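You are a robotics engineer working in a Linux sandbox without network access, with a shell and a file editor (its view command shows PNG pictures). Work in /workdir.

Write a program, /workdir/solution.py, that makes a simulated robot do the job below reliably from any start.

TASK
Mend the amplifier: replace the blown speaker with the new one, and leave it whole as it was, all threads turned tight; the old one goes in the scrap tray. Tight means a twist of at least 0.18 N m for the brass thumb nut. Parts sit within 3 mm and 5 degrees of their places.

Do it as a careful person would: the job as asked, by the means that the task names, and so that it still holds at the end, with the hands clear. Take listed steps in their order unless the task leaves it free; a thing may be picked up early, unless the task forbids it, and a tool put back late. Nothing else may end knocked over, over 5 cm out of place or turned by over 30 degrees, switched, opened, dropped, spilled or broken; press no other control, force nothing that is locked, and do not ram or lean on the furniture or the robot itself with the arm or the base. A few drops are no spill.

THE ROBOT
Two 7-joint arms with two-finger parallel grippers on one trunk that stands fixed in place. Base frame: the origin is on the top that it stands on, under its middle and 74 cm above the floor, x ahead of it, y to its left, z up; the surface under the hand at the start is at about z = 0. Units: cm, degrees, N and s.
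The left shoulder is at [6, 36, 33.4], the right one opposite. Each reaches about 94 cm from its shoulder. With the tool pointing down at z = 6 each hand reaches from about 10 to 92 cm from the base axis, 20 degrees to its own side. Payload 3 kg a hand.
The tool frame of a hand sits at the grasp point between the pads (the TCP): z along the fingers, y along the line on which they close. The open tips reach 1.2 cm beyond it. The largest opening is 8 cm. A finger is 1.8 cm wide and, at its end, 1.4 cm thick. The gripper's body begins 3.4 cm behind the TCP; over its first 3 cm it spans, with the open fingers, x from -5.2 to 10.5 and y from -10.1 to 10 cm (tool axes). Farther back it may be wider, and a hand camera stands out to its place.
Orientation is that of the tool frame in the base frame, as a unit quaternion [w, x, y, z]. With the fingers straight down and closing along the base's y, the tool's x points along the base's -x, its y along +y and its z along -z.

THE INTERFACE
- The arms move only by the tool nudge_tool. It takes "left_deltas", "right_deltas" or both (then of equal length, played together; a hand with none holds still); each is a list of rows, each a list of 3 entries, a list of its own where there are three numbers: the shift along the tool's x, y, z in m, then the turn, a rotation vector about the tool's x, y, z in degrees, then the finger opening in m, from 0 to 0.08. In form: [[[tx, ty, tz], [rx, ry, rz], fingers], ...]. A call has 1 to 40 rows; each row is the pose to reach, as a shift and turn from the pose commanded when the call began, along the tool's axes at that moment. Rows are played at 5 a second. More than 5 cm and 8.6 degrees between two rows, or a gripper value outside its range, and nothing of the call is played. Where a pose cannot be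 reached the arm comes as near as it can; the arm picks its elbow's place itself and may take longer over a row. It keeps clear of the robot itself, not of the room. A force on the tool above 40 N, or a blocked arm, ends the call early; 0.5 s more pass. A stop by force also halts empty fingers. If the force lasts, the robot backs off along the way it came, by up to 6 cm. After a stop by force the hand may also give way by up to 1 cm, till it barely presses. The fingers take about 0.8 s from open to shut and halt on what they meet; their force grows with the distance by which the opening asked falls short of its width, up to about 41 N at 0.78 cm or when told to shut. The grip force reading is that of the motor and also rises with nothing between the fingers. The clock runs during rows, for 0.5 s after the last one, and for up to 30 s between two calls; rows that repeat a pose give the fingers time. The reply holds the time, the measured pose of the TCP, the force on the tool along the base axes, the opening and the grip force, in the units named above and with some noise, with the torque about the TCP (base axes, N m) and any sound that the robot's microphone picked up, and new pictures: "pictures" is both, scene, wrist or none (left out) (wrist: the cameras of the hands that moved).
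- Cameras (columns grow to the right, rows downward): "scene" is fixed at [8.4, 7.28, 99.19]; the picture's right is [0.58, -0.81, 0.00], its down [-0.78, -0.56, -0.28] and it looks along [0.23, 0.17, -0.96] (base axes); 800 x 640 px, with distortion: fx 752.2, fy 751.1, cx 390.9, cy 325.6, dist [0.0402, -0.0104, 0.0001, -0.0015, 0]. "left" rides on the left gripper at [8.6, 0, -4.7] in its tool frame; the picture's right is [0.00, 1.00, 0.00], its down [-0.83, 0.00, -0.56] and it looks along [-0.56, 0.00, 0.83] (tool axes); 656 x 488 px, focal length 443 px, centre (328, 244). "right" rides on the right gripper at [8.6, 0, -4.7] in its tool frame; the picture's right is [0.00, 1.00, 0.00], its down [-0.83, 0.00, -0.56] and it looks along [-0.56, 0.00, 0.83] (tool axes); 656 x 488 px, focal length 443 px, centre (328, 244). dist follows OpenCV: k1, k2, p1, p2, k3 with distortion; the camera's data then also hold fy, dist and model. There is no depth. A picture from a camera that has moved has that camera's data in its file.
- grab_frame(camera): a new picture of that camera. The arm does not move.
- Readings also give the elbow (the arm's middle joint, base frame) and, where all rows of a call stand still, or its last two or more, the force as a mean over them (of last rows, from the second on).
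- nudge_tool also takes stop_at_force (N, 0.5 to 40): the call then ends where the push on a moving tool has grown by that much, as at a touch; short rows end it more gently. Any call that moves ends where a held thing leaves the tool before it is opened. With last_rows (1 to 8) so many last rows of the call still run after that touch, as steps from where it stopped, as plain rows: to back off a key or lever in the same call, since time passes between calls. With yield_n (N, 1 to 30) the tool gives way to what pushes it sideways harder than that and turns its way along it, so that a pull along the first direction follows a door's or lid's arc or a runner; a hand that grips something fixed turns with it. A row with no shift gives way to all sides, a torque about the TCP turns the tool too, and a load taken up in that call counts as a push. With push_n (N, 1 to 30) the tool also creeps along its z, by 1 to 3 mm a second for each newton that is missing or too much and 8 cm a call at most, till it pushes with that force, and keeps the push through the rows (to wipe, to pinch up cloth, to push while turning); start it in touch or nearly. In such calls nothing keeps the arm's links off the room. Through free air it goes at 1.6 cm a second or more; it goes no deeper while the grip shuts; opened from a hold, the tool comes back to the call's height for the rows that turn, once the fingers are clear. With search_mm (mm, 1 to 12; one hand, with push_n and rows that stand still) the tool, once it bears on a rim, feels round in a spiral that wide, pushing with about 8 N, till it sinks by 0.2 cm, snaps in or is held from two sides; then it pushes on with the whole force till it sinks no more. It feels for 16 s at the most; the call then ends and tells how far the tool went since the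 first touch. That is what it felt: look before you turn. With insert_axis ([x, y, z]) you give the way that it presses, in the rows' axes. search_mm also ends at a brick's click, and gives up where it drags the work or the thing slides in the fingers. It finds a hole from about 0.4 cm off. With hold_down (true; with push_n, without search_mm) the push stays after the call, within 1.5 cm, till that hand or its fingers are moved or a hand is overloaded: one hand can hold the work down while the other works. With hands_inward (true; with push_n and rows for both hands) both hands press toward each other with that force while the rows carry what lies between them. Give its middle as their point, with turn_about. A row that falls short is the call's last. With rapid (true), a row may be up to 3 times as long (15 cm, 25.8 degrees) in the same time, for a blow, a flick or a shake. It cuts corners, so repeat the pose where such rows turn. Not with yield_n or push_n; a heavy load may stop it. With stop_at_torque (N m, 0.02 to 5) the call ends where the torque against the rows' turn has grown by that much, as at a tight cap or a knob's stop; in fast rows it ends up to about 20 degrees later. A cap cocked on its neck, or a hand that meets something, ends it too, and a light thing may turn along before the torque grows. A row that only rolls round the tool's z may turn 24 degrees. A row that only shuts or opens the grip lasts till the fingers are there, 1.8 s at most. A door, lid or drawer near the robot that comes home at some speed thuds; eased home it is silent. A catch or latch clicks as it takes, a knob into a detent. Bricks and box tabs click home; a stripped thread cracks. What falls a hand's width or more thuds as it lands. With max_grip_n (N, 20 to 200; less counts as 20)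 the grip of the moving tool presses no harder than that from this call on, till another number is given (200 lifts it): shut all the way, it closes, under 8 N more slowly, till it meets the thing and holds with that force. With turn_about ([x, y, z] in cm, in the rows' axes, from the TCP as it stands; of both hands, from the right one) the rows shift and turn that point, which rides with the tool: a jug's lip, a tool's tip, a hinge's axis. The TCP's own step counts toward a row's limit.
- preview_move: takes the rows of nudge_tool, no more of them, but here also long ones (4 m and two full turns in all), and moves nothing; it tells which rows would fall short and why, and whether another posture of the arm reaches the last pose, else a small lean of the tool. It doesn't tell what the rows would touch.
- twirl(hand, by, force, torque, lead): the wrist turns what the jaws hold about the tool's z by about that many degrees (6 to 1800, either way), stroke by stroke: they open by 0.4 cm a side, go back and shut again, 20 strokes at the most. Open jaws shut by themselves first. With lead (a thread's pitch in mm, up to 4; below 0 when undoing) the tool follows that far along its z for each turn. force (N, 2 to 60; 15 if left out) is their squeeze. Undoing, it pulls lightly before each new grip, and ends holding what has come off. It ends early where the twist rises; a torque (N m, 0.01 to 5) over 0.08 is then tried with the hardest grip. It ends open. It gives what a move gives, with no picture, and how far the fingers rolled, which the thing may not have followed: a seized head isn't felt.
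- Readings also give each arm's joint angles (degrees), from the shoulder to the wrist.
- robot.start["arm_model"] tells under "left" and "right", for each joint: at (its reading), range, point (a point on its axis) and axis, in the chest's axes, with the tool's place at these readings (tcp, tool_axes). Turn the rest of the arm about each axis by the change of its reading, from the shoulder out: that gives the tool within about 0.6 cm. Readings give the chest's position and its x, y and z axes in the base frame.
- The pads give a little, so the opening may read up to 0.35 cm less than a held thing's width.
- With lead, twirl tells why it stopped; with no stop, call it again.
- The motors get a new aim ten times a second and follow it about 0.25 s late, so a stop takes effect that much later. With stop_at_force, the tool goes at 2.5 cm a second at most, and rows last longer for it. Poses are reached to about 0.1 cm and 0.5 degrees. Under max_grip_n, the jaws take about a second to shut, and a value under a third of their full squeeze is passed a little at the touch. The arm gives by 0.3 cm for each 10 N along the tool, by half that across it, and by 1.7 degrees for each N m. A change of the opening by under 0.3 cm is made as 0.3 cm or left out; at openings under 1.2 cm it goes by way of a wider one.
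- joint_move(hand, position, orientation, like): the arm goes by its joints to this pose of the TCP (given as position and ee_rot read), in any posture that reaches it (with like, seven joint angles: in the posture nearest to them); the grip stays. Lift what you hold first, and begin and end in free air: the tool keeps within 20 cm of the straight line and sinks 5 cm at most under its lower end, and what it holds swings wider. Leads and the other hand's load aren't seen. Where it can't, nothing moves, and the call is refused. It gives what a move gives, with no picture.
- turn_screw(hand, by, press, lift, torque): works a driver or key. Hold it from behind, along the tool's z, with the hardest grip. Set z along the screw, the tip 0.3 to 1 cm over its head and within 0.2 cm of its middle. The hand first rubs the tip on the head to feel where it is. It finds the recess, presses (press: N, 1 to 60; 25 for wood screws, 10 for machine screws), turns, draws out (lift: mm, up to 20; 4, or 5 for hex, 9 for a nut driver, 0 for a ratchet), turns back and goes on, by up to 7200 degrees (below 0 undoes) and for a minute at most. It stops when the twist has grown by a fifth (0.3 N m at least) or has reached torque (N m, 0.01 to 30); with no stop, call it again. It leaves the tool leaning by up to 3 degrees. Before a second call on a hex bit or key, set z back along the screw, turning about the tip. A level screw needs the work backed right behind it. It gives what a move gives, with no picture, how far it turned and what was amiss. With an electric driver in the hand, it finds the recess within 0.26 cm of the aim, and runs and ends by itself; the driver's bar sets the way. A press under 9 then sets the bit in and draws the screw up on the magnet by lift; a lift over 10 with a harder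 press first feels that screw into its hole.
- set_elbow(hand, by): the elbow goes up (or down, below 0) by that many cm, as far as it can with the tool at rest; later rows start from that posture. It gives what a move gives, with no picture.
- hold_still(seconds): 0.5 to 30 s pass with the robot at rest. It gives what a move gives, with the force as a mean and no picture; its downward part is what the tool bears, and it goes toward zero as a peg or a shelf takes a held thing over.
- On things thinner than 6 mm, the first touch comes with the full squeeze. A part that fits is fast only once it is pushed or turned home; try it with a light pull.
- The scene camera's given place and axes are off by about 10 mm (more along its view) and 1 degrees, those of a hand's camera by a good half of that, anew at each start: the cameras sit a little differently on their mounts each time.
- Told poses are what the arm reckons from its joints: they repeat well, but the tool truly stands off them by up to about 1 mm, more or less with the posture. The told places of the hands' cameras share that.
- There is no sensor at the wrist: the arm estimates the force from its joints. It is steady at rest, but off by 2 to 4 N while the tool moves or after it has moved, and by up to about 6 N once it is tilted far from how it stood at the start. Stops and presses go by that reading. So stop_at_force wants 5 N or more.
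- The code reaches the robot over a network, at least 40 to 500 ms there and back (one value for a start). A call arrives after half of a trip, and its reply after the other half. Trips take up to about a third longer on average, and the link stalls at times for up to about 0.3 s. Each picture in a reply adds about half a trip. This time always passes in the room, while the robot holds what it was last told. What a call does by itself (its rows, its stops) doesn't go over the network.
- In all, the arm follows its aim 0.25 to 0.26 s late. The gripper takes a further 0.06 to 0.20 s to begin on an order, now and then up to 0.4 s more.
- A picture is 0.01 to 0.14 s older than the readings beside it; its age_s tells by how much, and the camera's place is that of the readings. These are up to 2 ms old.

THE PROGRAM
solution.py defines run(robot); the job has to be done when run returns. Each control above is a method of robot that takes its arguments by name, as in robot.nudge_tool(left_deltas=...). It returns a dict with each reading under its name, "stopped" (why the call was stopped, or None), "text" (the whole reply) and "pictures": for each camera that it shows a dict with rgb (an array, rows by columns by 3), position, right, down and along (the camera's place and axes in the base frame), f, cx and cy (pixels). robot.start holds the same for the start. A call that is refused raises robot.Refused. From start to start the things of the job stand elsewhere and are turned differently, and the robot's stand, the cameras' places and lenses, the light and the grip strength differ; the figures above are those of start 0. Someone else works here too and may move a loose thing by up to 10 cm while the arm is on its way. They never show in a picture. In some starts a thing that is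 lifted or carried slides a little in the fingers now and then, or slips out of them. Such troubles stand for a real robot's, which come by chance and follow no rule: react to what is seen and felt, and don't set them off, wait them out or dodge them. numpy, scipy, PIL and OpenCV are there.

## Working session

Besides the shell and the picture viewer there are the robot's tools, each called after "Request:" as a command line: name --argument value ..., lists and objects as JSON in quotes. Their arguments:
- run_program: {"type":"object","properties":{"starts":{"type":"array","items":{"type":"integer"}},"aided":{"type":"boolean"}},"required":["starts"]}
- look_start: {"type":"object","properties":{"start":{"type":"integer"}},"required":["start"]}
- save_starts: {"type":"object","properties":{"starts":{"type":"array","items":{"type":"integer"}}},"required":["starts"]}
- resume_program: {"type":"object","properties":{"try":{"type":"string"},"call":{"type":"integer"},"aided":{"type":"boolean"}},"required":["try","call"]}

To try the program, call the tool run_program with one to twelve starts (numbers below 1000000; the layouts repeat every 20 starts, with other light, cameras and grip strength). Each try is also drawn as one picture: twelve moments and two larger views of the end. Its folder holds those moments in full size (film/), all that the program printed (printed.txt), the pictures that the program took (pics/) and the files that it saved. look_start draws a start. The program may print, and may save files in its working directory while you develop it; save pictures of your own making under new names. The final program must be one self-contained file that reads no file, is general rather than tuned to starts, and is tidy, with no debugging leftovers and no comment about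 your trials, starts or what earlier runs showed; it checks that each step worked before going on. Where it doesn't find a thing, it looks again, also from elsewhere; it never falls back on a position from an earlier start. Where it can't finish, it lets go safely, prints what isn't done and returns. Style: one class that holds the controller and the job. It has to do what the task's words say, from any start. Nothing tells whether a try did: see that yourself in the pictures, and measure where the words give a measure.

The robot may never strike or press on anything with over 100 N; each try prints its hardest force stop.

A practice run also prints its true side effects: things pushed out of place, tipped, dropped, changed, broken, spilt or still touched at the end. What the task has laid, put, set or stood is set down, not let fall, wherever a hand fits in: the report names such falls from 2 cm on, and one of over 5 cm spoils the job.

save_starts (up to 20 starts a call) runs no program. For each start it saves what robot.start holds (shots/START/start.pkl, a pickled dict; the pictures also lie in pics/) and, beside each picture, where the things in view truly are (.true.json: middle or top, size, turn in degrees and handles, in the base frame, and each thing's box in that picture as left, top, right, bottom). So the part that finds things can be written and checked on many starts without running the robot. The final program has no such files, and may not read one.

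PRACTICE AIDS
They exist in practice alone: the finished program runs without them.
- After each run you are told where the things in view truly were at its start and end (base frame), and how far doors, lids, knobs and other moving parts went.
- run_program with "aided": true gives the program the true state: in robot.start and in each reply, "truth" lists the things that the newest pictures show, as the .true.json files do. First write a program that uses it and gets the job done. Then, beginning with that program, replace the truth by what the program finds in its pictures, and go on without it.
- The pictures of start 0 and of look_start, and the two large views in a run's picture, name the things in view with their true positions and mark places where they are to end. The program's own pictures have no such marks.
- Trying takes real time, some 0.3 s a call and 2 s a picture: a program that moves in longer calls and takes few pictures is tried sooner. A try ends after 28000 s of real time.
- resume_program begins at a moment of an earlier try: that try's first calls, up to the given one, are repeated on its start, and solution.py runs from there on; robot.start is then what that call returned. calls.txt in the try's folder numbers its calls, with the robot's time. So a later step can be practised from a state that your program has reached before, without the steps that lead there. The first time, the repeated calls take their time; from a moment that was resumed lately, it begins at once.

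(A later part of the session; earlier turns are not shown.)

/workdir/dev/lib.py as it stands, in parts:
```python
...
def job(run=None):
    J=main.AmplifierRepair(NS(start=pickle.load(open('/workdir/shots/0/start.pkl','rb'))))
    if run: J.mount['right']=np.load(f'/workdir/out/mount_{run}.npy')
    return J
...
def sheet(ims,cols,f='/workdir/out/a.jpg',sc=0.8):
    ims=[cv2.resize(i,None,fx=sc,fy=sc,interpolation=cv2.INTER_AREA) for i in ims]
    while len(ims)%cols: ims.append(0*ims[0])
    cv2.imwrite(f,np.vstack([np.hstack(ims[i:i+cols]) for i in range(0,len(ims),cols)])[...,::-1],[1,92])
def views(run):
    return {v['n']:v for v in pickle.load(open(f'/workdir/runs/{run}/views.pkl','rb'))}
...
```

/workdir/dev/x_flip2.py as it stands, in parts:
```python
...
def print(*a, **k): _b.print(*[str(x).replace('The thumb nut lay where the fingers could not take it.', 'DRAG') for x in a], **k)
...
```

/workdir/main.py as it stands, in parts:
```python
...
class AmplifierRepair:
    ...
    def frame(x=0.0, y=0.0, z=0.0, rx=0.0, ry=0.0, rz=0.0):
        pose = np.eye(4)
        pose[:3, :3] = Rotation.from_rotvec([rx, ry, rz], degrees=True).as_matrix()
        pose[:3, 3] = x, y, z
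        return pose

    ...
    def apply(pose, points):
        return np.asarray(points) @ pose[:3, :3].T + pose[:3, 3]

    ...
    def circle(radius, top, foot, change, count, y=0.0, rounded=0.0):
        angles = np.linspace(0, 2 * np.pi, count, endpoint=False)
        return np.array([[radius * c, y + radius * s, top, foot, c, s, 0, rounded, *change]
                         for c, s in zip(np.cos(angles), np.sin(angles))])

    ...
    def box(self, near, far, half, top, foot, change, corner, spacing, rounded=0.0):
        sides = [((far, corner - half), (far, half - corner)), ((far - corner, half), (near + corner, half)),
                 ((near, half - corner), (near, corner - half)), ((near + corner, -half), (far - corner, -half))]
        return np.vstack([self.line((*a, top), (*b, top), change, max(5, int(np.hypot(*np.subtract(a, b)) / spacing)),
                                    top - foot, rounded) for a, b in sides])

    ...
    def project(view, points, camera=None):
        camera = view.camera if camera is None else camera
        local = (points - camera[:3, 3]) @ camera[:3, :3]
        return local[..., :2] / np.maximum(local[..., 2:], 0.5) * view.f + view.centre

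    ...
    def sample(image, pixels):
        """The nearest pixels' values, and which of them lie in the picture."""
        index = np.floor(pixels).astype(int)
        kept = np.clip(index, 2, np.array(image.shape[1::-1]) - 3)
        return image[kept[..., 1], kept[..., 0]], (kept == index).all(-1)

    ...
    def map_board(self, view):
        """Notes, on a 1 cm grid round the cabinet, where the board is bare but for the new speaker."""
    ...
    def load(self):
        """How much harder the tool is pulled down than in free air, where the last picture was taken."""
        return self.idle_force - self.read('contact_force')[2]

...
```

```bash
cd /workdir && sed -n 830,1241p main.py
```

```text
            return True
        self.feel(start, 14)
        self.release()
        return False

    def locate(self, part):
        """Turns to the hand that is to take a part, and looks for the part unless it is known where it lies."""
        if part is not self.new:
            self.use(self.worker)
        elif not self.in_cabinet(part.pose[:3, 3]):
            self.use(self.hands_for(part.pose)[0])
        if not part.located:
            self.find(part)

    def is_awkward(self, part):
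        """Whether an upright hand can't take a part as it lies."""
        if self.in_cabinet(part.pose[:3, 3]):
            return self.is_nut(part)
        if part.magnet:
            return self.range_to(part.pose) < CRAMPED
        return part.toppled or self.strain(self.best_grasp(part), self.obstacles(part), part.open) > CROWDED

    def pick(self, part, goal):
        if self.held is part:
            return
        self.locate(part)
        if self.is_awkward(part):
            self.draw_out(part)
            self.locate(part)
        if part.magnet and self.range_to(goal) < CRAMPED:
            self.set_posture(SWING)
        self.take(part, self.approach(part, goal))

    def draw_out(self, part):
        """Moves an awkwardly lying part to a free place."""
        part.pose = self.resting(part)
        tool = self.best_grasp(part, None, part.awkward_grips)
        if part.toppled or self.is_nut(part) and self.strain(tool, self.obstacles(part), part.open) > CROWDED:
            self.drag(part)
            raise LookupError(f'the {part.name} lay where the fingers could not take it')
        self.hover(part, tool)
        self.take(part, tool)
        self.park(part)

    def way_out(self, nut, obstacles):
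        """The shift that gives a nut most room; one that stands on its rim goes along its axis if it can."""
        def cost(shift):
            path = nut.pose[:3, 3] + np.outer((0, 0.25, 0.5, 0.75, 1), shift)
            gaps = np.linalg.norm(path[:, None, :2] - obstacles[:, :2], axis=-1).min(1)
            askew = abs(shift @ nut.pose[:3, 0]) / np.linalg.norm(shift) if nut.toppled else 0
            strain = min(self.strain(self.grasp(nut, self.frame(*path[-1]), turn, *grip), obstacles, nut.open)
                         for turn in range(0, 360, 30) for grip in nut.awkward_grips)
            rubbing = np.maximum(0, min(1.3, gaps[0]) - gaps).sum()
            return 40 * rubbing + 20 * askew + strain + np.linalg.norm(path[-1] - nut.place[:3, 3]) / 3

        return min(np.vstack([self.circle(length, 0, 0, ANY, 16)[:, :3] for length in (2, 3.5)]), key=cost)

    def drag(self, nut):
        """Presses the shut fingertips on a nut and drags it aside, which tips it over if it stands on its rim."""
        obstacles = self.obstacles(nut)
        shift = self.frame(*self.way_out(nut, obstacles))
        top = self.apply(nut.pose, (nut.outline[:, 2].max() + TIP) * UP)
        span = np.linspace(-1, 1, 7) * (0.5 if nut.toppled else 1.0)

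        def plan(yaw, x, y):
            tool = self.downward(top, yaw) @ self.frame(x, 1.6 * y)
            return 8 * x ** 2 + 2 * y ** 2 + self.strain(tool, obstacles) + self.strain(shift @ tool, obstacles), tool

        cost, tool = min((plan(*way) for way in product(range(0, 360, 15), span, span)), key=lambda each: each[0])
        if self.in_cabinet(top) and cost > 4 * CROWDED:
            raise RuntimeError('a nut lies in the cabinet where the hand cannot reach it')
        self.opening[self.hand], nut.located = 0.0, False
        self.travel(self.raised(tool, 1.0))
        push = max(1.0, 7 + self.read('contact_force')[2])
        if self.feel(tool, 5, 0.4) < 0.5:
            self.move(shift @ self.tool(), 0.2, push_n=push)
        self.move(self.raised(self.tool(), HOVER))

    def turn_over(self, nut):
        """Rocks the held nut onto its rim and on to its other face, up on the scrapped speaker where there is room."""
        self.find(self.old)
        nut.place = stand = self.raised(self.resting(self.old), MAGNET_TOP)
        self.park(nut)
        self.set_posture(0)
        obstacles, nut.located = self.obstacles(nut), False

        def round_middle(yaw, lean, height, depth):
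            return self.downward(stand[:3, 3] + height * UP, yaw, lean) @ self.frame(z=-depth)

        yaws = self.bearing(stand[:3, 3]) - self.side() * np.arange(110, 170, 10)
        yaw = min(yaws, key=lambda yaw: self.strain(round_middle(yaw, 60, 1.35, 1.05), obstacles, nut.open))
        self.travel(round_middle(yaw, 0, HOVER, 0))
        for lean, height, depth in ((60, 0.6, 1.05), (35, 1.285, 0.6)):
            before, after = round_middle(yaw, -23, height, depth), round_middle(yaw, lean, 1.35, depth)
            self.move(self.raised(before, 1.5))
            self.take(nut, before)
            self.move(self.raised(after, 2.5))
            if self.feel(after, 6, 0.15) > 0.4:
                raise LookupError('the hand could not rock the nut')
            self.held = None
            self.jaws(nut.open)
        self.move(self.raised(self.tool(), HOVER))

    def release(self):
        """Opens the fingers, rises and returns a picture of the part."""
        part, self.held = self.held, None
        part.pose = self.tool() @ self.grip
        self.jaws(self.read('finger_gap') + 1.2)
        self.move(self.raised(self.tool(), HOVER), 1.5)
        return self.snapshot()

    def carry(self, goal):
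        """Brings the held part to a pose and looks how it lies in the fingers; returns the picture."""
        part = self.held
        self.travel(goal @ np.linalg.inv(self.grip))
        view = self.snapshot()
        if not self.measure_grip(view):
            self.park(part)
            raise LookupError(f'the {part.name} did not lie in the fingers as it should')
        return view

    def park(self, part):
        """Lowers the held part onto its place outside the cabinet till it stands, and lets go."""
        if part.place is None:
            part.place = self.free_place(part)
        obstacles = self.obstacles(part)

        def cost(pose):
            tool = pose @ np.linalg.inv(self.grip)
            return self.strain(tool, obstacles, part.open) + abs(self.roll_of(tool) - self.rolled()) / 300

        goal = min((part.place @ self.frame(rz=turn) for turn in range(0, 360, 180 if part is self.bar else 10)),
                   key=cost)
        self.travel(self.raised(goal, 3.5) @ np.linalg.inv(self.grip))
        slack = 0.8 if self.measure_grip(self.snapshot()) else 2.5
        tool = goal @ np.linalg.inv(self.grip)
        self.feel(self.raised(tool, 1.0), 7)
        if self.feel(tool, 7, 0.6) > slack:
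            self.move(self.raised(self.tool(), HOVER))
            part.place = self.free_place(part, self.apply(goal, part.outline[:, :3]))
            raise LookupError(f'something is in the way of the {part.name}')
        if not self.spot(self.release(), part, goal, 1.5, 10):
            self.find(part)

    def line_up(self, part, height):
        """Holds a part above its seat and measures both, in one picture if it can; returns the tool's goal."""
        if not self.spot_cabinet(self.carry(self.raised(self.turned_seat(part), height))):
            self.find(self.cabinet)
            self.spot_cabinet(self.carry(self.raised(self.turned_seat(part), height)))
        return self.turned_seat(part) @ np.linalg.inv(self.grip)

    def sits(self, part, view):
        """Whether a part is on its seat, by this picture or else by one from farther off."""
        if not (self.spot_cabinet(view) and self.spot(view, part, self.seat(part), 1.5, 10)):
            if not self.spot(self.find(self.cabinet), part, self.seat(part), 1.5, 10):
                return False
        return self.is_seated(part)

    def turned_seat(self, part):
        """The held part's goal; a nut is turned so that the wrist has room to screw it on."""
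        seat = self.upright(self.seat(part))
        if self.is_nut(part):
            seat = seat @ self.frame(rz=70 - self.roll_of(seat @ np.linalg.inv(self.grip)))
        return seat

    # ------------------------------------------------------------------ threads

    def thread_holds(self, nut):
        """Pulls lightly at the gripped nut to feel whether it is on the thread."""
        start, pulled = self.tool()[2, 3], 0
        for pull in (0.3, 0.1, 0.1, 0.15, 0.15):
            pulled += pull
            self.play([((0, 0, -pull), (0, 0, 0), nut.squeeze)] * 2)
            if self.tool()[2, 3] - start > 0.2:
                return False
            if self.load() > 5:
                break
        self.play([((0, 0, pulled), (0, 0, 0), nut.squeeze)])
        return True

    def round_nut(self, nut, level, yaw):
        """The pose of the tool round a nut whose foot is at this level of its stud."""
        return self.downward(self.apply(self.cabinet.pose, (0, nut.stud, level + nut.rise)), yaw)

    def regrip(self, nut, level, roll):
        """Opens the fingers and rolls them round the nut to the start of a stroke."""
        self.roll(self.rolled() - roll, nut.open)
        if not self.move(self.round_nut(nut, level, self.heading(self.tool()))):
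            raise LookupError('the hand was stopped at the nut')

    def reach_nut(self, nut):
        """Brings the open fingers round a nut on its stud; returns the level of the nut's foot."""
        self.use(self.worker)
        self.opening[self.hand] = nut.open
        for _ in range(3):
            yaw = self.middle_yaw(self.seat(nut)[:3, 3])
            self.travel(self.raised(self.round_nut(nut, NUT_LEVEL, yaw), 5))
            view = self.snapshot()
            if self.spot_cabinet(view) and self.spot(view, nut, self.seat(nut), 0.8, 0) and self.misfit(nut)[0] < 0.5:
                level = np.clip((np.linalg.inv(self.cabinet.pose) @ nut.pose)[2, 3], NUT_LEVEL, THREAD_START)
                if self.feel(self.round_nut(nut, level, yaw), 8) < 0.35:
                    return level
            self.find(self.cabinet)
        raise LookupError('the fingers could not be brought round the nut')

    def unscrew(self, nut):
        level = self.reach_nut(nut)
        for _ in range(16):
            self.regrip(nut, level, -STROKE / 2)
            self.roll(-STROKE, nut.squeeze, -PITCH * STROKE / 360)
            if abs(self.read('finger_gap') - nut.width) > 0.3:
                break
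            if not self.thread_holds(nut):
                nut.pose = self.upright(self.tool() @ self.frame(z=nut.rise, ry=180))
                nut.on_stud = nut.located = False
                if self.lift(nut):
                    return
                nut.on_stud = True
                break
            level = min(THREAD_START, level + PITCH * STROKE / 360)
        self.jaws(nut.open)
        raise LookupError('the nut did not come off')

    def thread_takes(self, nut, deeper=0.0):
        """Gives the nut half a turn on its stud; for a deeper try it is first turned back."""
        if deeper:
            self.roll(-180, nut.squeeze, deeper)
        self.roll(180, nut.squeeze, PITCH / 2)
        return self.thread_holds(nut)

    def start_on_stud(self, nut):
        """Slips the held nut over its stud and turns it till the thread has taken it."""
        for dx, dy in OFFSETS:
            tool = self.raised(self.line_up(nut, 3.5), THREAD_START - NUT_LEVEL) @ self.frame(dx, dy)
            if np.linalg.norm(self.grip[:3, 3] - nut.rise * UP) > 0.16:
                self.park(nut)
                raise LookupError('the nut has slid in the fingers')
            self.move(self.raised(tool, 1.3), 1.0)
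            self.move(self.raised(tool, 0.65), 0.3)
            self.move(self.raised(tool, -0.08), 0.15)
            slipped_over = self.tool()[2, 3] - tool[2, 3] < 0.27
            if slipped_over and (self.thread_takes(nut) or self.thread_takes(nut, deeper=0.55)):
                self.held, nut.on_stud = None, True
                return
            self.feel(self.raised(self.tool(), 1.5), 12)
            if slipped_over:
                self.turn_over(nut)
                raise LookupError('the thread did not take the nut that way up')
        self.park(nut)
        raise LookupError('the nut did not find its stud')

    def run_down(self, nut, level, angle):
        """Turns a nut on by one stroke, as long as it goes easily; returns the level that it has come to."""
        self.regrip(nut, level, STROKE / 2)
        sink = min(PITCH * angle / 360, level - NUT_LEVEL)
        return level - sink if self.roll(angle, nut.squeeze, sink, stop_at_torque=0.3) else NUT_LEVEL

    def twist(self, nut):
        """Turns the gripped nut on till it prises the jaws apart, and lets go; returns the twist that it bore."""
        narrowest = np.inf
        for _ in range(16):
            self.roll(4, nut.squeeze)
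            narrowest = min(narrowest, self.read('finger_gap'))
            if narrowest < nut.width and self.read('finger_gap') > narrowest + 0.05:
                loaded = self.read('moment')[2]
                self.jaws(nut.open)
                return loaded - self.read('moment')[2]
        return 0.0

    def leave(self, nut):
        self.jaws(nut.open)
        self.move(self.raised(self.tool(), 4), 1.5)
        nut.pose = self.seat(nut)

    # ------------------------------------------------------------------ the job

    def in_tray(self):
        return self.frame(*self.tray.pose[:2, 3], self.level + TRAY_FLOOR, rz=self.heading(self.old.pose))

    def plan_places(self):
        """Chooses where the bar and the nuts will wait; the bar comes last and leaves first."""
        taken = self.apply(self.in_tray(), self.old.body[:, :3])
        self.bar.place = self.free_place(self.bar, taken)
        fingers = self.box(-3.7, 3.7, 1.2, 0, 0, ANY, 0, 0.5)
        reserved = self.apply(self.bar.place, np.vstack([self.bar.body, fingers])[:, :3])
        for nut in self.nuts:
            nut.place = self.free_place(nut, taken, reserved)
            taken = np.vstack([taken, self.apply(nut.place, nut.body[:, :3])])

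    def put_aside(self, part):
        """Takes a part to its waiting place, unless it has come to lie there."""
        if self.held is not part:
            self.locate(part)
            if not part.toppled and np.linalg.norm((part.pose - part.place)[:3, 3]) < 0.7:
                return
        self.pick(part, part.place)
        self.park(part)

    def take_off_nut(self, nut):
        if nut.on_stud:
            self.unscrew(nut)
        self.put_aside(nut)

    def scrap_old(self):
        self.old.place = self.in_tray()
        self.pick(self.old, self.old.place)
        view = self.carry(self.frame(*(5 * self.tool()[:2, 0]), 11) @ self.old.place)
        if not self.spot(view, self.tray, self.upright(self.tray.pose), 2.9, 8):
            self.find(self.tray)
        self.old.place = self.in_tray()
        self.park(self.old)
        if not self.is_scrapped():
            raise LookupError('the blown speaker does not stand in the tray')

    def fit_part(self, part):
        """Puts the new speaker on its seat, or the clamp bar over the studs."""
        self.pick(part, self.seat(part))
        foot = FLOOR if part is self.new else BAR_LEVEL
        for dx, dy in OFFSETS[:8]:
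            tool = self.line_up(part, HIGHEST + 2 - foot) @ self.frame(dx, dy)
            meeting = 1.0 if part is self.new else STUD_TOP - foot
            self.feel(self.raised(tool, meeting + 1.2), 10)
            self.keep_swing()
            self.move(self.raised(tool, meeting + 0.35), 0.3)
            if self.feel(tool, 11, 0.25) < 0.3:
                if not self.sits(part, self.release()):
                    raise LookupError(f'the {part.name} does not sit right')
                return
            self.feel(self.raised(tool, meeting + 1.2), 14)
        raise LookupError(f'the {part.name} does not go down')

    def fit_nut(self, nut):
        if nut.on_stud:
            return
        self.pick(nut, self.seat(nut))
        self.start_on_stud(nut)
        level = THREAD_START - PITCH / 2
        while level > NUT_LEVEL + 2 * PITCH:
            level = self.run_down(nut, level, STROKE)
        self.leave(nut)

    def tighten_nut(self, nut):
        level = self.reach_nut(nut)
        for _ in range(12):
            level = self.run_down(nut, level, STROKE - 65)
            if level < NUT_LEVEL + 0.01 and self.twist(nut) > TIGHT:
                return self.leave(nut)
        self.leave(nut)
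        raise LookupError('the nut did not come tight')

    def inspect(self):
        """Looks over the finished work."""
        view = self.find(self.cabinet)
        for part in (self.new, *self.nuts):
            if not self.sits(part, view):
                raise LookupError(f'the {part.name} does not sit right')
        self.find(self.old)
        self.find(self.tray)
        if not self.is_scrapped():
            self.scrap_old()

    def attempt(self, step, *arguments):
        """Does a step, and does it again when something went amiss."""
        for _ in range(ATTEMPTS):
            try:
                return step(*arguments)
            except LookupError as trouble:
                print(f'{str(trouble).capitalize()}.')
        raise RuntimeError('a step failed again and again')

    def let_go(self):
        """Sets down what the hand holds, or opens it, and takes the hand away."""
        try:
            if self.held is not None:
                self.park(self.held)
        except (LookupError, RuntimeError):
            pass
        self.held = None
        self.jaws(min(8.0, self.read('finger_gap') + 1.1))

    def mend(self):
        first, second = self.nuts
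        to_do = [
            ('find the amplifier', self.survey),
            ('find room for the parts', self.plan_places),
            ('take off the first nut', self.take_off_nut, first),
            ('take off the second nut', self.take_off_nut, second),
            ('take off the clamp bar', self.put_aside, self.bar),
            ('put the blown speaker in the tray', self.scrap_old),
            ('fit the new speaker', self.fit_part, self.new),
            ('fit the clamp bar', self.fit_part, self.bar),
            ('fit the second nut', self.fit_nut, second),
            ('fit the first nut', self.fit_nut, first),
            ('tighten the first nut', self.tighten_nut, first),
            ('tighten the second nut', self.tighten_nut, second),
            ('check the first nut', self.tighten_nut, first),
            ('check the second nut', self.tighten_nut, second),
            ('look over the work', self.inspect),
        ]
        try:
            while to_do:
                self.attempt(*to_do[0][1:])
                to_do.pop(0)
            print('The amplifier is mended.')
        except (RuntimeError, self.robot.Refused) as trouble:
            print(f'Stopped: {trouble}. Not done: {"; ".join(step[0] for step in to_do)}.')
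            self.let_go()
        self.rest()


def run(robot):
    AmplifierRepair(robot).mend()
```

```bash
cd /workdir && cat dev/wrap.py dev/lib.py dev/x_drop.py dev/t_show.py dev/seg.sh; ls dev runs | head -150
```

```text
# ---------------- development wrapper (not in the final file)
import pickle as _pk, time as _tm, traceback as _tb, zlib as _z
np.set_printoptions(precision=2, suppress=True, linewidth=200)
class _Spy:
    def __init__(s, r): s.r = r; s.start = r.start; s.Refused = r.Refused; s.log = []; s.n = 0; s.views = []
    def __getattr__(s, name):
        f = getattr(s.r, name)
        def g(**k):
            out = f(**k); s.n += 1
            extra = [l for l in out['text'].split('\n') if l and not l.startswith(('left_', 'right_', 'chest', 'clock'))]
            h = 'left' if 'left_deltas' in k or k.get('hand') == 'left' else 'right'
            o = {a: b for a, b in k.items() if 'deltas' not in a}
            if h + '_position' in out:
                s.log.append('%d t=%.1f %s %s n=%d %s p=%s F=%s M=%s gap=%s g=%s j=%s el=%s %s' % (s.n, out['clock'], h[0], name[:5], len(k.get(h + '_deltas', [])), o, out[h + '_position'], out[h + '_contact_force'], out[h + '_moment'], out[h + '_finger_gap'], out[h + '_grasp_force'], [round(j) for j in out[h + '_joint angles']], [round(e) for e in out[h + '_elbow']], ' | '.join(extra)[:400]))
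            return out
        return g
def _ps(T):
    if T is None: return 'None'
    return '%s%s' % (T[:3, 3], Rotation.from_matrix(T[:3, :3]).as_euler('xyz', degrees=True).round(1))
class _Dev(AmplifierRepair):
    def say(s, *a): s.robot.log.append('   # ' + ' '.join(str(x) for x in a))
    def snapshot(s):
        v = super().snapshot(); p = s.reading['pictures'][s.hand]
        s.robot.views.append(dict(n=s.robot.n, hand=s.hand, pic={k: x for k, x in p.items() if k != 'rgb'}, png=cv2.imencode('.jpg', p['rgb'], [1, 97, cv2.IMWRITE_JPEG_SAMPLING_FACTOR, cv2.IMWRITE_JPEG_SAMPLING_FACTOR_444])[1], tool=v.tool, gap=v.gap, mount=s.mount.get(s.hand, np.zeros(6)).copy(), held=s.held and s.held.name, grip=s.grip, level=s.level, truth=s.reading.get('truth'),
            poses={k: t.pose for k, t in dict(cab=s.cabinet, tray=s.tray, bar=s.bar, old=s.old, new=s.new, n0=s.nuts[0], n1=s.nuts[1]).items()}))
        if s.reading.get('truth'): s.say('truth', [(t['name'][:7], t['centre'], t['yaw'], t['tilt']) for t in s.reading['truth'] if 'centre' in t and t['name'][:5] in ('brass', 'clamp', 'blown', 'new s', 'pract')])
        return v
    def fit(s, *a):
        f = super().fit(*a); s._f = f; s._sh = getattr(s, '_sh', []) + ['%.2f/%d' % (f.share, f.edges.seen)]; return f
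    def spot(s, view, thing, *a):
        s._sh = []; r = super().spot(view, thing, *a); s.say('spot', thing.name, bool(r), _ps(s._f.pose if not r else thing.pose), s._sh); return r
    def spot_cabinet(s, view):
        s._sh = []; r = super().spot_cabinet(view); s.say('cab', r, _ps(s._f.pose), s._sh); return r
    def measure_grip(s, view):
        s._sh = []
        try: return super().measure_grip(view)
        finally: s.say('grip', s.held.name, _ps(s.grip @ s.frame(ry=180)), s._sh)
    def solve_mount(s, S):
        super().solve_mount(S); s.say('mount', s.mount[s.hand], _ps(s.cabinet.pose), [round(float(np.median(abs(s.misses(e, s.cabinet.pose, e.view.told @ s.frame(*s.mount[s.hand]))))), 2) for e in S])
    def misfit(s, part):
        r = super().misfit(part); s.say('misfit', part.name, r); return r
    def twist(s, *a):
        r = super().twist(*a); s.say('twist', r, s.read('finger_gap')); return r
    def attempt(s, step, *a):
        def logged(*a):
            s.say('STEP', step.__name__, s.robot.n)
            try: return step(*a)
            except Exception as e: s.say('TROUBLE', repr(e)); print(s.robot.n, end=': '); raise
        return super().attempt(logged, *a)
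def run(robot):
    spy = _Spy(robot); job = _Dev(spy); t = _tm.process_time()
    try:
        job.mend()
        _after(job)
    except Exception: print(_tb.format_exc()[-900:])
    finally:
        open('log.txt', 'w').write('\n'.join(spy.log)); _pk.dump(spy.views, open('views.pkl', 'wb')); print('cpu', round(_tm.process_time() - t))
def _after(job): pass
import sys, pickle, time; sys.path.insert(0,'/workdir')
import numpy as np, cv2
from types import SimpleNamespace as NS
from scipy.spatial.transform import Rotation as Rot
import main
np.set_printoptions(precision=2,suppress=True,linewidth=200)
def job(run=None):
    J=main.AmplifierRepair(NS(start=pickle.load(open('/workdir/shots/0/start.pkl','rb'))))
    if run: J.mount['right']=np.load(f'/workdir/out/mount_{run}.npy')
    return J
def view(J,run,n):
    p=pickle.load(open(f'/workdir/runs/{run}/v_{n}.pkl','rb')); q=p['q']
    T=np.eye(4); T[:3,:3]=Rot.from_quat([*q[1:],q[0]]).as_matrix(); T[:3,3]=p['tcp']
    v=J.view_of(p,T,p.get('gap',8)); v.truth=p.get('truth'); return v
def show(J,T):
    e=Rot.from_matrix(T[:3,:3]).as_euler('xyz',degrees=True)
    return '%s %s'%(T[:3,3],e.round(1))
def draw(J,v,fits,thing=None,sc=1):
    im=np.clip(v.image,0,255).astype(np.uint8)
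    if thing is not None: im[J.unhidden(v,thing)==0]//=2
    im=cv2.resize(im,None,fx=sc,fy=sc,interpolation=cv2.INTER_CUBIC)
    for th,T,*o in fits:
        P,cl=J.edge_points(v,th,o[0] if o else th.outline,T)
        for u in J.project(v,J.apply(T,P[cl]))*sc-0.5:
            if abs(u).max()<1e4: cv2.circle(im,(int(u[0]*16),int(u[1]*16)),20,(255,0,255),-1,cv2.LINE_AA,4)
    return im
def sheet(ims,cols,f='/workdir/out/a.jpg',sc=0.8):
    ims=[cv2.resize(i,None,fx=sc,fy=sc,interpolation=cv2.INTER_AREA) for i in ims]
    while len(ims)%cols: ims.append(0*ims[0])
    cv2.imwrite(f,np.vstack([np.hstack(ims[i:i+cols]) for i in range(0,len(ims),cols)])[...,::-1],[1,92])
def views(run):
    return {v['n']:v for v in pickle.load(open(f'/workdir/runs/{run}/views.pkl','rb'))}
def load(J,d):
    J.hand=d['hand']; J.mount[J.hand]=d['mount']; J.levels[J.hand]=d['level']
    p=dict(d['pic']); p['rgb']=cv2.imdecode(d['png'],1)
    T=dict(cab=J.cabinet,tray=J.tray,bar=J.bar,old=J.old,new=J.new,n0=J.nuts[0],n1=J.nuts[1])
    for k,t in T.items(): t.pose=d['poses'][k]
    J.held=next((t for t in T.values() if t.name==d['held']),None); J.grip=d['grip']
    return J.view_of(p,d['tool'],d['gap'])

def _truth(s, name):
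    return [(t['centre'], t['yaw'], t['tilt']) for t in s._truth if t['name'].startswith(name) and 'centre' in t]
_snap = _Dev.snapshot
def _snapshot(s):
    v = _snap(s); s._truth = s.reading.get('truth') or []
    if getattr(s, '_report', None): print('   landed', _truth(s, s._report)); s._report = None
    return v
_Dev.snapshot = _snapshot
def _drop(s, part, x, y, z, name, lean=0, dx=0, dy=0):
    s.attempt(s.pick, part, part.place if part.place is not None else part.pose)
    t = s.downward((x, y, z), s.heading(s.tool()), lean)
    s.travel(t)
    d = np.linalg.inv(t)[:3, :3] @ (dx, dy, 0)
    s.held = None
    s.play([(d * k, (0, 0, 0), part.squeeze if k < 1 else part.open) for k in (0, 1, 2)])
    part.pose = s.frame(x, y, s.level); part.located = False; s._report = name
    pass
def _mend(s):
    s.attempt(s.survey); s.attempt(s.plan_places)
    nut = s.nuts[0]
    s.attempt(s.take_off_nut, nut)
    try:
        for a in _DROPS:
            _drop(s, nut, *a)
            s.attempt(s.put_aside, nut)
            print('   back', s.robot.n, _truth(s, 'brass'))
        s.attempt(s.fit_nut, nut); s.attempt(s.tighten_nut, nut)
    except RuntimeError as e: print(e); s.let_go()
    s.rest()
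_Dev.mend = _mend
_DROPS = [(28, 5.0, 12.5, "brass"), (26, 6.9, 12.5, "brass"), (22.6, 20, 12.5, "brass"), (29.2, 0, 12.5, "brass"), (31, 6.0, 12.5, "brass"), (27, 10.5, 12.5, "brass")]
from lib import *
V=views(sys.argv[1]); J=job(); ims=[]
for n in map(int,sys.argv[2:]):
    ims.append(cv2.imdecode(V[n]['png'],1)); print(n,[(t['name'][:7],t['centre'],t['yaw'],t['tilt']) for t in V[n]['truth'] or [] if t['name'][:5] in ('clamp','brass') and 'centre' in t])
sheet(ims,2,sc=0.9)
awk -v a=$2 -v b=$3 '($1 ~ /^[0-9]+$/){on=($1>=a && $1<=b)} on' runs/$1/log.txt | grep -v "# STEP\|# TROUBLE\|# truth\|# cab" | sed -E 's/ M=\[[^]]*\]//; s/ el=\[[^]]*\]//; s/(right|left) joints allow[^|]*\|?//; s/stops so far[^|]*\|?//; s/the commanded pose.*//; s/ t=[0-9.]+ . nudge//; s/\(right hand\)//; s/the force on the tool//; s/stop_at_force/saf/' | cut -c1-${4:-190}
dev:
after_torque.py
build.sh
drags.py
edit1.py
kin.py
lib.py
log.py
main_v1.py
main_v2.py
main_v3.py
main_v4.py
main_v5.py
main_v6.py
main_v7.py
main_v8.py
res.py
seg.sh
sum.sh
t1.py
t2.py
t3.py
t4.py
t5.py
t_a.py
t_b.py
t_barcol.py
t_c.py
t_col.py
t_flip.py
t_grip.py
t_map.py
t_plan.py
t_pull.py
t_share.py
t_show.py
t_tray.py
t_up.py
trouble.py
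wrap.py
x_drag.py
x_drop.py
x_drop2.py
x_flip.py
x_flip2.py
x_fric.py
x_hand.py
x_probe.py
x_survey.py
x_turn.py

runs:
002_start0
003_start0
004_start0
005_start1
006_start1
007_start13
007_start2
008_start2
009_start2
010_start2
011_start2
012_start2
013_start2
014_start0
014_start3
015_start1
015_start14
015_start18
015_start2
016_start21
016_start22
016_start23
016_start24
016_start25
016_start26
017_start27
017_start28
017_start29
017_start30
017_start31
017_start32
017_start33
017_start34
017_start35
017_start36
017_start37
017_start39
018_start34
019_start30
019_start32
019_start34
019_start35
019_start38
019_start39
020_start2
020_start21
021_start2
022_start2
022_start21
023_start2
024_start2
024_start21
025_start0
025_start2
025_start21
025_start3
025_start6
025_start7
026_start0
027_start0
027_start2
027_start21
027_start3
027_start6
027_start7
028_start2
028_start5
028_start9
029_start9
030_start4
030_start9
031_start12
031_start4
031_start9
032_start12
032_start30
032_start38
032_start39
032_start4
032_start40
032_start41
032_start42
032_start43
032_start9
033_start2
033_start21
033_start39
033_start4
034_start2
034_start39
034_start4
035_start2
035_start39
035_start4
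036_start2
036_start39
036_start4
037_start21
```

```bash
cd /workdir && cut -c1-260 runs/041_start102/log.txt | grep -v "# truth" | tail -30; cd dev && python t_show.py 041_start102 19 21 23 25; cat t_map.py
```

```text
12 t=27.5 r nudge n=13 {} p=[31.5, 17.64, 28.79] F=[0.5, 2.2, -0.8] M=[-0.08, 0.28, 0.04] gap=8.01 g=0.1 j=[50, 21, 17, 95, -6, 82, 4] el=[16, -20, 60] right joints allow a turn about the tool's z of: [120.0, -240.0]
13 t=28.5 r nudge n=1 {'pictures': 'wrist'} p=[31.51, 17.65, 28.8] F=[0.6, 2.3, -0.7] M=[-0.06, 0.29, 0.05] gap=8.01 g=0.1 j=[50, 21, 17, 95, -6, 82, 4] el=[16, -20, 60] right joints allow a turn about the tool's z of: [120.0, -240.0]
   # spot cabinet True [30.05 18.97  0.79][ 0.1  0.  -0.3] ['1.00/216']
   # mount [ 0.07  0.1  -0.81 -0.1   0.49 -0.21] [30.07 18.94  0.76][ 0.  0. -0.] [0.11, 0.12, 0.26, 0.16]
14 t=32.4 r nudge n=14 {} p=[37.5, 16.39, 25.89] F=[0.4, 0.2, -1.2] M=[-0.02, -0.02, 0.28] gap=8.01 g=0.0 j=[34, 16, 26, 110, -9, 55, -90] el=[17, -24, 62] right joints allow a turn about the tool's z of: [210.0, -150.0]
15 t=33.4 r nudge n=1 {'pictures': 'wrist'} p=[37.51, 16.38, 25.88] F=[0.2, 0.0, -1.4] M=[0.01, -0.03, 0.27] gap=8.01 g=0.1 j=[34, 16, 26, 110, -9, 55, -90] el=[17, -24, 62] right joints allow a turn about the tool's z of: [210.0, -150.0]
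   # spot cabinet True [30.   18.92  0.78][ 0.1  0.2 -0. ] ['0.87/214']
   # mount [ 0.04  0.11 -0.9  -0.09  0.52 -0.28] [30.07 18.91  0.85][0. 0. 0.] [0.15, 0.17, 0.24, 0.13, 0.16]
16 t=36.6 r nudge n=11 {} p=[37.41, 27.8, 32.39] F=[0.9, -0.4, -1.7] M=[-0.08, -0.08, 0.16] gap=8.01 g=0.1 j=[39, 36, 36, 75, -21, 76, -164] el=[22, -17, 55] right joints allow a turn about the tool's z of: [300.0, -50.0]
17 t=37.5 r nudge n=1 {'pictures': 'wrist'} p=[37.4, 27.79, 32.42] F=[1.4, -0.4, -1.9] M=[-0.06, -0.07, 0.18] gap=8.01 g=0.1 j=[39, 36, 36, 75, -21, 76, -164] el=[22, -17, 55] right joints allow a turn about the tool's z of: [300.0, -50.0]
   # spot cabinet True [30.03 18.88  0.84][-0.2  0.1  0.1] ['0.93/216']
   # mount [ 0.03  0.12 -0.89 -0.05  0.54 -0.24] [30.06 18.91  0.84][0. 0. 0.] [0.2, 0.16, 0.21, 0.12, 0.15, 0.11]
18 t=40.1 r nudge n=4 {} p=[32.32, 19.52, 26.04] F=[0.0, 0.3, -1.8] M=[-0.11, -0.21, 0.29] gap=8.01 g=0.1 j=[25, 12, 40, 123, -17, 31, -163] el=[15, -26, 63] right joints allow a turn about the tool's z of: [290.0, -70.0]
19 t=41.8 r nudge n=1 {'pictures': 'wrist'} p=[32.34, 19.38, 26.07] F=[0.1, 0.4, -1.5] M=[-0.1, -0.19, 0.24] gap=8.01 g=0.1 j=[25, 12, 40, 124, -17, 31, -163] el=[15, -26, 63] right joints allow a turn about the tool's z of: [290.0, -70.0]
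   # spot cabinet True [30.07 18.88  0.89][-0.2 -0.1  0. ] ['0.95/213']
   # mount [ 0.04  0.11 -0.88 -0.05  0.53 -0.24] [30.06 18.91  0.84][0. 0. 0.] [0.21, 0.15, 0.2, 0.11, 0.13, 0.1, 0.32]
20 t=46.0 r nudge n=33 {} p=[34.28, 19.22, 33.56] F=[0.5, -1.2, -0.2] M=[-0.01, 0.12, 0.05] gap=8.01 g=0.1 j=[48, 23, 26, 89, -30, 87, -48] el=[16, -19, 60] right hand out of reach, approached as far as the arm can: row 16 (row 16: the arm would meet the other
21 t=47.0 r nudge n=1 {'pictures': 'wrist'} p=[34.28, 19.19, 33.5] F=[0.8, -1.1, -0.3] M=[-0.01, 0.14, 0.04] gap=8.01 g=0.0 j=[48, 23, 26, 89, -30, 87, -48] el=[16, -19, 60] right joints allow a turn about the tool's z of: [170.0, -170.0]
   # spot scrap tray True [36.99 -3.39  0.9 ][ 0.   0.1 -0. ] ['0.97/32']
   # spot new speaker False [29.99 18.92  1.68][ 0.3  0.6 -0.1] ['0.65/147', '0.15/151', '0.25/153', '0.17/143', '0.34/146', '0.20/143', '0.18/154', '0.18/145', '0.66/147']
22 t=56.0 r nudge n=3 {} p=[31.66, 16.14, 26.35] F=[0.6, 0.5, 0.6] M=[0.01, 0.2, 0.13] gap=8.01 g=0.0 j=[43, 17, 27, 107, -22, 71, -40] el=[15, -22, 61] right joints allow a turn about the tool's z of: [160.0, -190.0]
23 t=56.9 r nudge n=1 {'pictures': 'wrist'} p=[31.66, 16.12, 26.36] F=[0.5, 0.8, 0.5] M=[-0.01, 0.2, 0.1] gap=8.01 g=0.3 j=[43, 17, 27, 107, -22, 71, -41] el=[15, -22, 61] right joints allow a turn about the tool's z of: [160.0, -190.0]
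   # spot new speaker False [30.02 18.97  1.82][ 0.7  0.5 -0. ] ['0.65/137', '0.12/149', '0.19/98', '0.14/142', '0.13/102', '0.19/128', '0.14/146', '0.11/91', '0.67/136']
24 t=63.5 r nudge n=4 {} p=[33.44, 12.98, 37.79] F=[0.4, -0.3, -1.5] M=[-0.08, -0.01, 0.0] gap=8.01 g=0.1 j=[40, 7, 27, 102, -17, 82, -49] el=[12, -26, 64] right joints allow a turn about the tool's z of: [170.0, -160.0]
25 t=64.5 r nudge n=1 {'pictures': 'wrist'} p=[33.43, 13.0, 37.77] F=[0.2, -0.3, -1.4] M=[-0.08, 0.0, 0.0] gap=8.01 g=0.1 j=[40, 8, 27, 102, -17, 82, -49] el=[12, -26, 64] right joints allow a turn about the tool's z of: [170.0, -160.0]
   # spot new speaker True [33.48 49.65  0.82][0.2 0.  8.4] ['0.70/143', '0.79/72', '0.15/151', '0.21/132', '0.56/68', '0.32/139', '0.27/107', '0.29/136', '0.69/143']
26 t=73.7 r nudge n=1 {} p=[33.42, 13.01, 37.97] F=[-0.1, 0.7, -1.5] M=[-0.26, -0.13, -0.08] gap=8.01 g=0.0 j=[40, 8, 27, 102, -17, 82, -49] el=[12, -26, 64] right joints allow a turn about the tool's z of: [170.0, -160.0]
27 t=78.1 r nudge n=18 {} p=[40.1, -23.09, 37.95] F=[1.4, 1.1, 0.2] M=[-0.23, 0.26, 0.15] gap=8.01 g=0.1 j=[13, -35, 7, 145, 4, 70, 17] el=[-6, -38, 64] right joints allow a turn about the tool's z of: [140.0, -290.0]
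   # STEP plan_places 27
   # TROUBLE RuntimeError('there is no room on the board for the clamp bar')
19 [('clamp b', [30.0, 19.0, 7.6], -90.0, 0), ('brass t', [30.0, 25.8, 8.6], -90.0, 0), ('brass t', [30.0, 12.2, 8.6], -90.0, 0)]
21 [('clamp b', [30.0, 19.0, 7.6], -90.0, 0), ('brass t', [30.0, 25.8, 8.6], -90.0, 0), ('brass t', [30.0, 12.2, 8.6], -90.0, 0)]
23 [('clamp b', [30.0, 19.0, 7.6], -90.0, 0), ('brass t', [30.0, 25.8, 8.6], -90.0, 0), ('brass t', [30.0, 12.2, 8.6], -90.0, 0)]
25 [('clamp b', [30.0, 19.0, 7.6], -90.0, 0), ('brass t', [30.0, 25.8, 8.6], -90.0, 0), ('brass t', [30.0, 12.2, 8.6], -90.0, 0)]
import sys; sys.path.insert(0,'dev')
from lib import *
for r,k in (('027_start3',213),('027_start7',280)):
    V=views(r); n=min((n for n in V if n>=k)); J=job(); v=load(J,V[n]); J.front=47; nut=J.nuts[0 if r.endswith('3') else 1]
    ob=J.obstacles(nut)
    print(r); 
    for x in np.arange(6.5,-5,-1.0):
        print('%4.1f'%x,' '.join('%3d'%min(J.strain(J.grasp(nut,J.cabinet.pose@J.frame(x,y,1.2),t,*g),ob,nut.open) for t in range(0,360,10) for g in nut.awkward_grips) for y in np.arange(9,-9.1,-1)))
```

View /workdir/out/a.jpg

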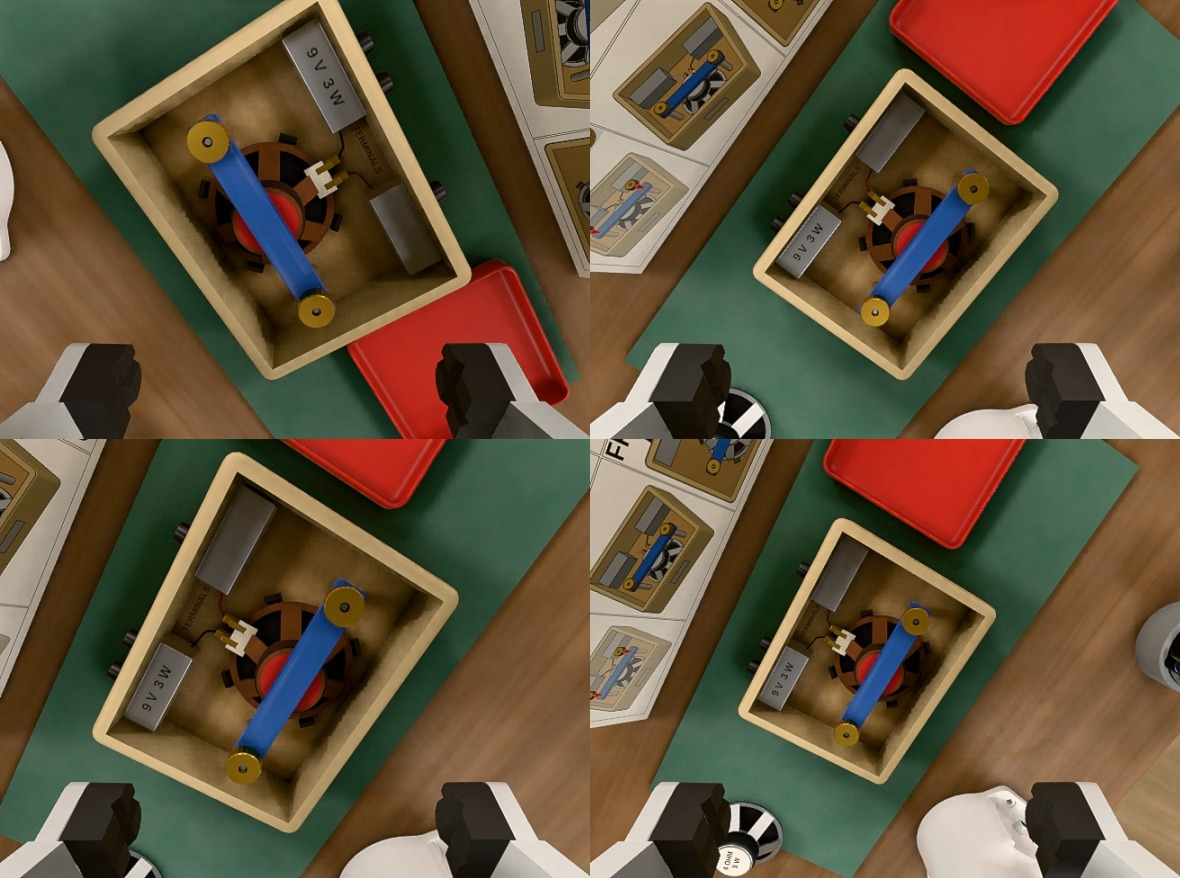

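```bash
cd /workdir && cut -c1-520 runs/041_start102/log.txt | grep -v "# truth" | awk '($1<=5 && $1 ~ /^[0-9]+$/) || $1==20'; python - <<'E'
import pickle,glob,json
import numpy as np
for s in range(20):
    d=pickle.load(open(f'/workdir/shots/{s}/start.pkl','rb'))
    print(s,d['left_position'],d['left_joint angles'],d['left_elbow'],d['chest position'],d['right_position'])
E
```

```text
1 t=1.5 l nudge n=4 {} p=[37.56, 39.31, 38.0] F=[0.2, 1.0, -0.6] M=[-0.03, -0.01, 0.01] gap=8.01 g=0.1 j=[-11, -45, 4, 151, 3, 73, -9] el=[-10, 32, 62] left joints allow a turn about the tool's z of: [260.0, -180.0]
2 t=2.9 l nudge n=3 {} p=[40.1, 46.59, 38.02] F=[-1.3, -1.0, -0.7] M=[0.04, -0.13, -0.02] gap=8.01 g=0.0 j=[-14, -36, -3, 146, -2, 71, -16] el=[-6, 33, 64] left joints allow a turn about the tool's z of: [250.0, -190.0]
3 t=4.3 r nudge n=3 {} p=[52.42, 7.25, 37.93] F=[2.0, 0.5, -1.0] M=[0.07, 0.19, 0.17] gap=8.01 g=0.0 j=[38, 14, 5, 93, -1, 73, 44] el=[18, -26, 62] right joints allow a turn about the tool's z of: [70.0, -260.0]
4 t=7.0 r nudge n=9 {} p=[27.49, 4.44, 40.26] F=[1.0, 1.2, 1.4] M=[0.16, 0.04, 0.11] gap=8.01 g=0.1 j=[40, -6, 10, 115, 26, 94, 46] el=[9, -32, 66] right joints allow a turn about the tool's z of: [70.0, -250.0]
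5 t=8.0 r nudge n=1 {'pictures': 'wrist'} p=[27.47, 4.44, 40.27] F=[0.9, 1.4, 1.4] M=[0.1, 0.01, 0.15] gap=8.01 g=0.2 j=[40, -6, 10, 115, 26, 94, 46] el=[9, -32, 66] right joints allow a turn about the tool's z of: [70.0, -250.0]
20 t=46.0 r nudge n=33 {} p=[34.28, 19.22, 33.56] F=[0.5, -1.2, -0.2] M=[-0.01, 0.12, 0.05] gap=8.01 g=0.1 j=[48, 23, 26, 89, -30, 87, -48] el=[16, -19, 60] right hand out of reach, approached as far as the arm can: row 16 (row 16: the arm would meet the other arm; short by 0.3 cm and 4.0 degrees) | right joints allow a turn about the tool's z of: [170.0, -170.0]
0 [39.36, 57.59, 36.13] [-31.0, -27.8, -1.7, 142.2, -0.9, 65.6, -32.2] [-0.5, 32.4, 65.19] [-0.01, -0.0, 33.39] [48.5, 1.53, 32.2]
1 [37.26, 41.77, 29.56] [-14.3, -40.6, 3.8, 161.2, 2.9, 59.4, -12.9] [-7.7, 31.89, 62.7] [-0.01, 0.0, 33.39] [55.81, 4.37, 35.27]
2 [36.45, 53.99, 34.87] [-31.4, -35.9, 0.7, 150.2, 0.4, 65.7, -31.0] [-4.09, 29.8, 63.8] [-0.01, 0.0, 33.41] [48.55, 1.61, 36.61]
3 [42.23, 52.1, 36.5] [-26.7, -28.1, 2.4, 141.9, 1.2, 66.3, -25.4] [-0.6, 32.29, 65.22] [-0.0, 0.01, 33.41] [54.41, 0.35, 33.38]
4 [43.39, 51.27, 37.34] [-23.7, -27.1, 1.3, 139.8, 0.7, 67.2, -22.8] [-0.4, 33.0, 65.3] [0.02, -0.0, 33.39] [59.04, 6.08, 34.06]
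5 [45.85, 49.12, 37.37] [-18.1, -24.2, -0.1, 137.4, -0.1, 66.8, -18.3] [0.8, 34.3, 65.6] [-0.01, -0.01, 33.4] [53.93, 3.17, 35.62]
6 [41.6, 52.73, 34.77] [-29.7, -28.0, 4.1, 144.4, 2.1, 63.6, -27.1] [-0.29, 31.69, 65.21] [0.01, -0.01, 33.4] [55.81, 4.41, 27.45]
7 [43.75, 53.77, 34.09] [-23.9, -23.0, -1.2, 141.3, -0.6, 61.9, -24.8] [1.59, 34.19, 65.72] [-0.0, 0.0, 33.4] [59.17, 1.61, 26.81]
8 [43.02, 47.48, 28.4] [-19.4, -24.7, 2.2, 151.6, 1.1, 53.1, -18.2] [0.7, 33.8, 65.6] [0.0, 0.0, 33.39] [56.76, 9.64, 26.58]
9 [37.46, 40.01, 28.84] [-8.7, -40.0, 1.4, 162.0, 1.0, 58.1, -8.3] [-7.79, 33.72, 62.9] [0.0, 0.01, 33.4] [65.88, 1.3, 28.33]
10 [37.69, 55.63, 27.54] [-34.4, -26.9, 2.6, 154.7, 1.5, 52.1, -33.0] [0.48, 31.8, 65.3] [0.01, 0.0, 33.39] [47.78, 8.48, 36.55]
11 [39.72, 56.67, 37.42] [-30.6, -28.7, -0.8, 141.0, -0.4, 67.7, -31.2] [-0.9, 32.11, 65.09] [-0.01, 0.01, 33.39] [56.87, 6.04, 26.95]
12 [33.71, 43.75, 35.12] [-12.7, -50.6, -2.4, 158.6, -2.1, 71.9, -13.6] [-12.8, 32.1, 59.8] [0.0, 0.01, 33.41] [58.27, 6.24, 28.03]
13 [35.33, 47.44, 32.6] [-21.2, -43.1, 0.0, 158.2, 0.0, 64.9, -21.3] [-8.49, 30.4, 62.09] [0.01, 0.01, 33.4] [48.61, 1.7, 37.14]
14 [32.19, 42.42, 34.71] [3.2, -56.5, -14.5, 160.9, -12.3, 75.0, -2.2] [-15.8, 39.31, 57.52] [0.0, 0.01, 33.41] [58.78, 11.73, 28.88]
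15 [46.8, 48.27, 29.45] [-18.6, -18.7, 1.9, 144.6, 0.5, 53.7, -17.3] [3.88, 34.99, 66.0] [-0.0, 0.01, 33.41] [55.56, 6.88, 34.15]
16 [38.63, 49.39, 31.88] [-25.2, -34.5, 2.8, 153.7, 1.9, 60.8, -23.8] [-3.9, 30.89, 64.1] [-0.0, -0.0, 33.4] [55.02, 10.3, 31.07]
17 [37.14, 49.69, 34.99] [-21.5, -38.8, -2.0, 151.9, -1.4, 66.9, -22.6] [-6.62, 31.3, 63.2] [0.01, -0.02, 33.4] [62.67, 1.71, 33.06]
18 [42.24, 51.89, 37.45] [-22.2, -28.7, -1.3, 141.0, -0.6, 67.7, -23.1] [-1.39, 33.21, 65.11] [-0.0, 0.02, 33.4] [60.13, 8.43, 26.52]
19 [31.5, 43.23, 32.75] [6.4, -58.5, -19.9, 163.7, -17.6, 73.9, 0.7] [-16.42, 41.29, 56.51] [-0.0, -0.02, 33.4] [53.83, 3.64, 30.56]
```

```bash
cd /workdir/dev && cat > t_b2.py <<'E'
from lib import *
V=views('041_start102'); ims=[]
for n in (21,23,25):
    J=job(); v=load(J,V[n]); J.new.pose=J.frame(33.5,49.6,0.9); J.cabinet.pose=J.frame(30.06,18.91,0.84)
    J.map_board(v)
    b=J.board.bare
    print(n,b.sum())
    im=np.clip(v.image,0,255).astype(np.uint8).copy()
    P=J.apply(J.board.pose,np.c_[np.argwhere(b)+0.5,np.zeros(b.sum())])
    for u in J.project(v,P): cv2.circle(im,(int(u[0]),int(u[1])),2,(255,0,255),-1)
    ims.append(im)
    def hue(points):
        c,i=J.sample(v.log,J.project(v,J.apply(J.cabinet.pose,points))); return c[...,1:]-c[...,:1]
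    h=hue(J.box(-9, 13, 13.5, 0, 0, (0,0,0), 0, 1.0)[:, :3]); print(np.median(h,0), np.percentile(h,[10,30,50,70,90],axis=0).T)
sheet(ims,2)
E
python t_b2.py
```

```text
21 326
[ 0.09 -0.42] [[-0.16 -0.15  0.09  0.41  0.49]
 [-0.5  -0.47 -0.42 -0.14  0.13]]
23 489
[-0.08 -0.47] [[-0.21 -0.16 -0.08  0.39  0.48]
 [-0.72 -0.49 -0.47 -0.15  0.11]]Traceback (most recent call last):
  File "/workdir/dev/t_b2.py", line 5, in <module>
    J.map_board(v)
    ~~~~~~~~~~~^^^
  File "/workdir/main.py", line 416, in map_board
    whole = cv2.fillConvexPoly(bare.copy(), cv2.convexHull(cv2.findNonZero(bare)), 1)
                                            ~~~~~~~~~~~~~~^^^^^^^^^^^^^^^^^^^^^^^
cv2.error: OpenCV(4.12.0) /io/opencv/modules/imgproc/src/convhull.cpp:143: error: (-215:Assertion failed) total >= 0 && (depth == CV_32F || depth == CV_32S) in function 'convexHull'
```

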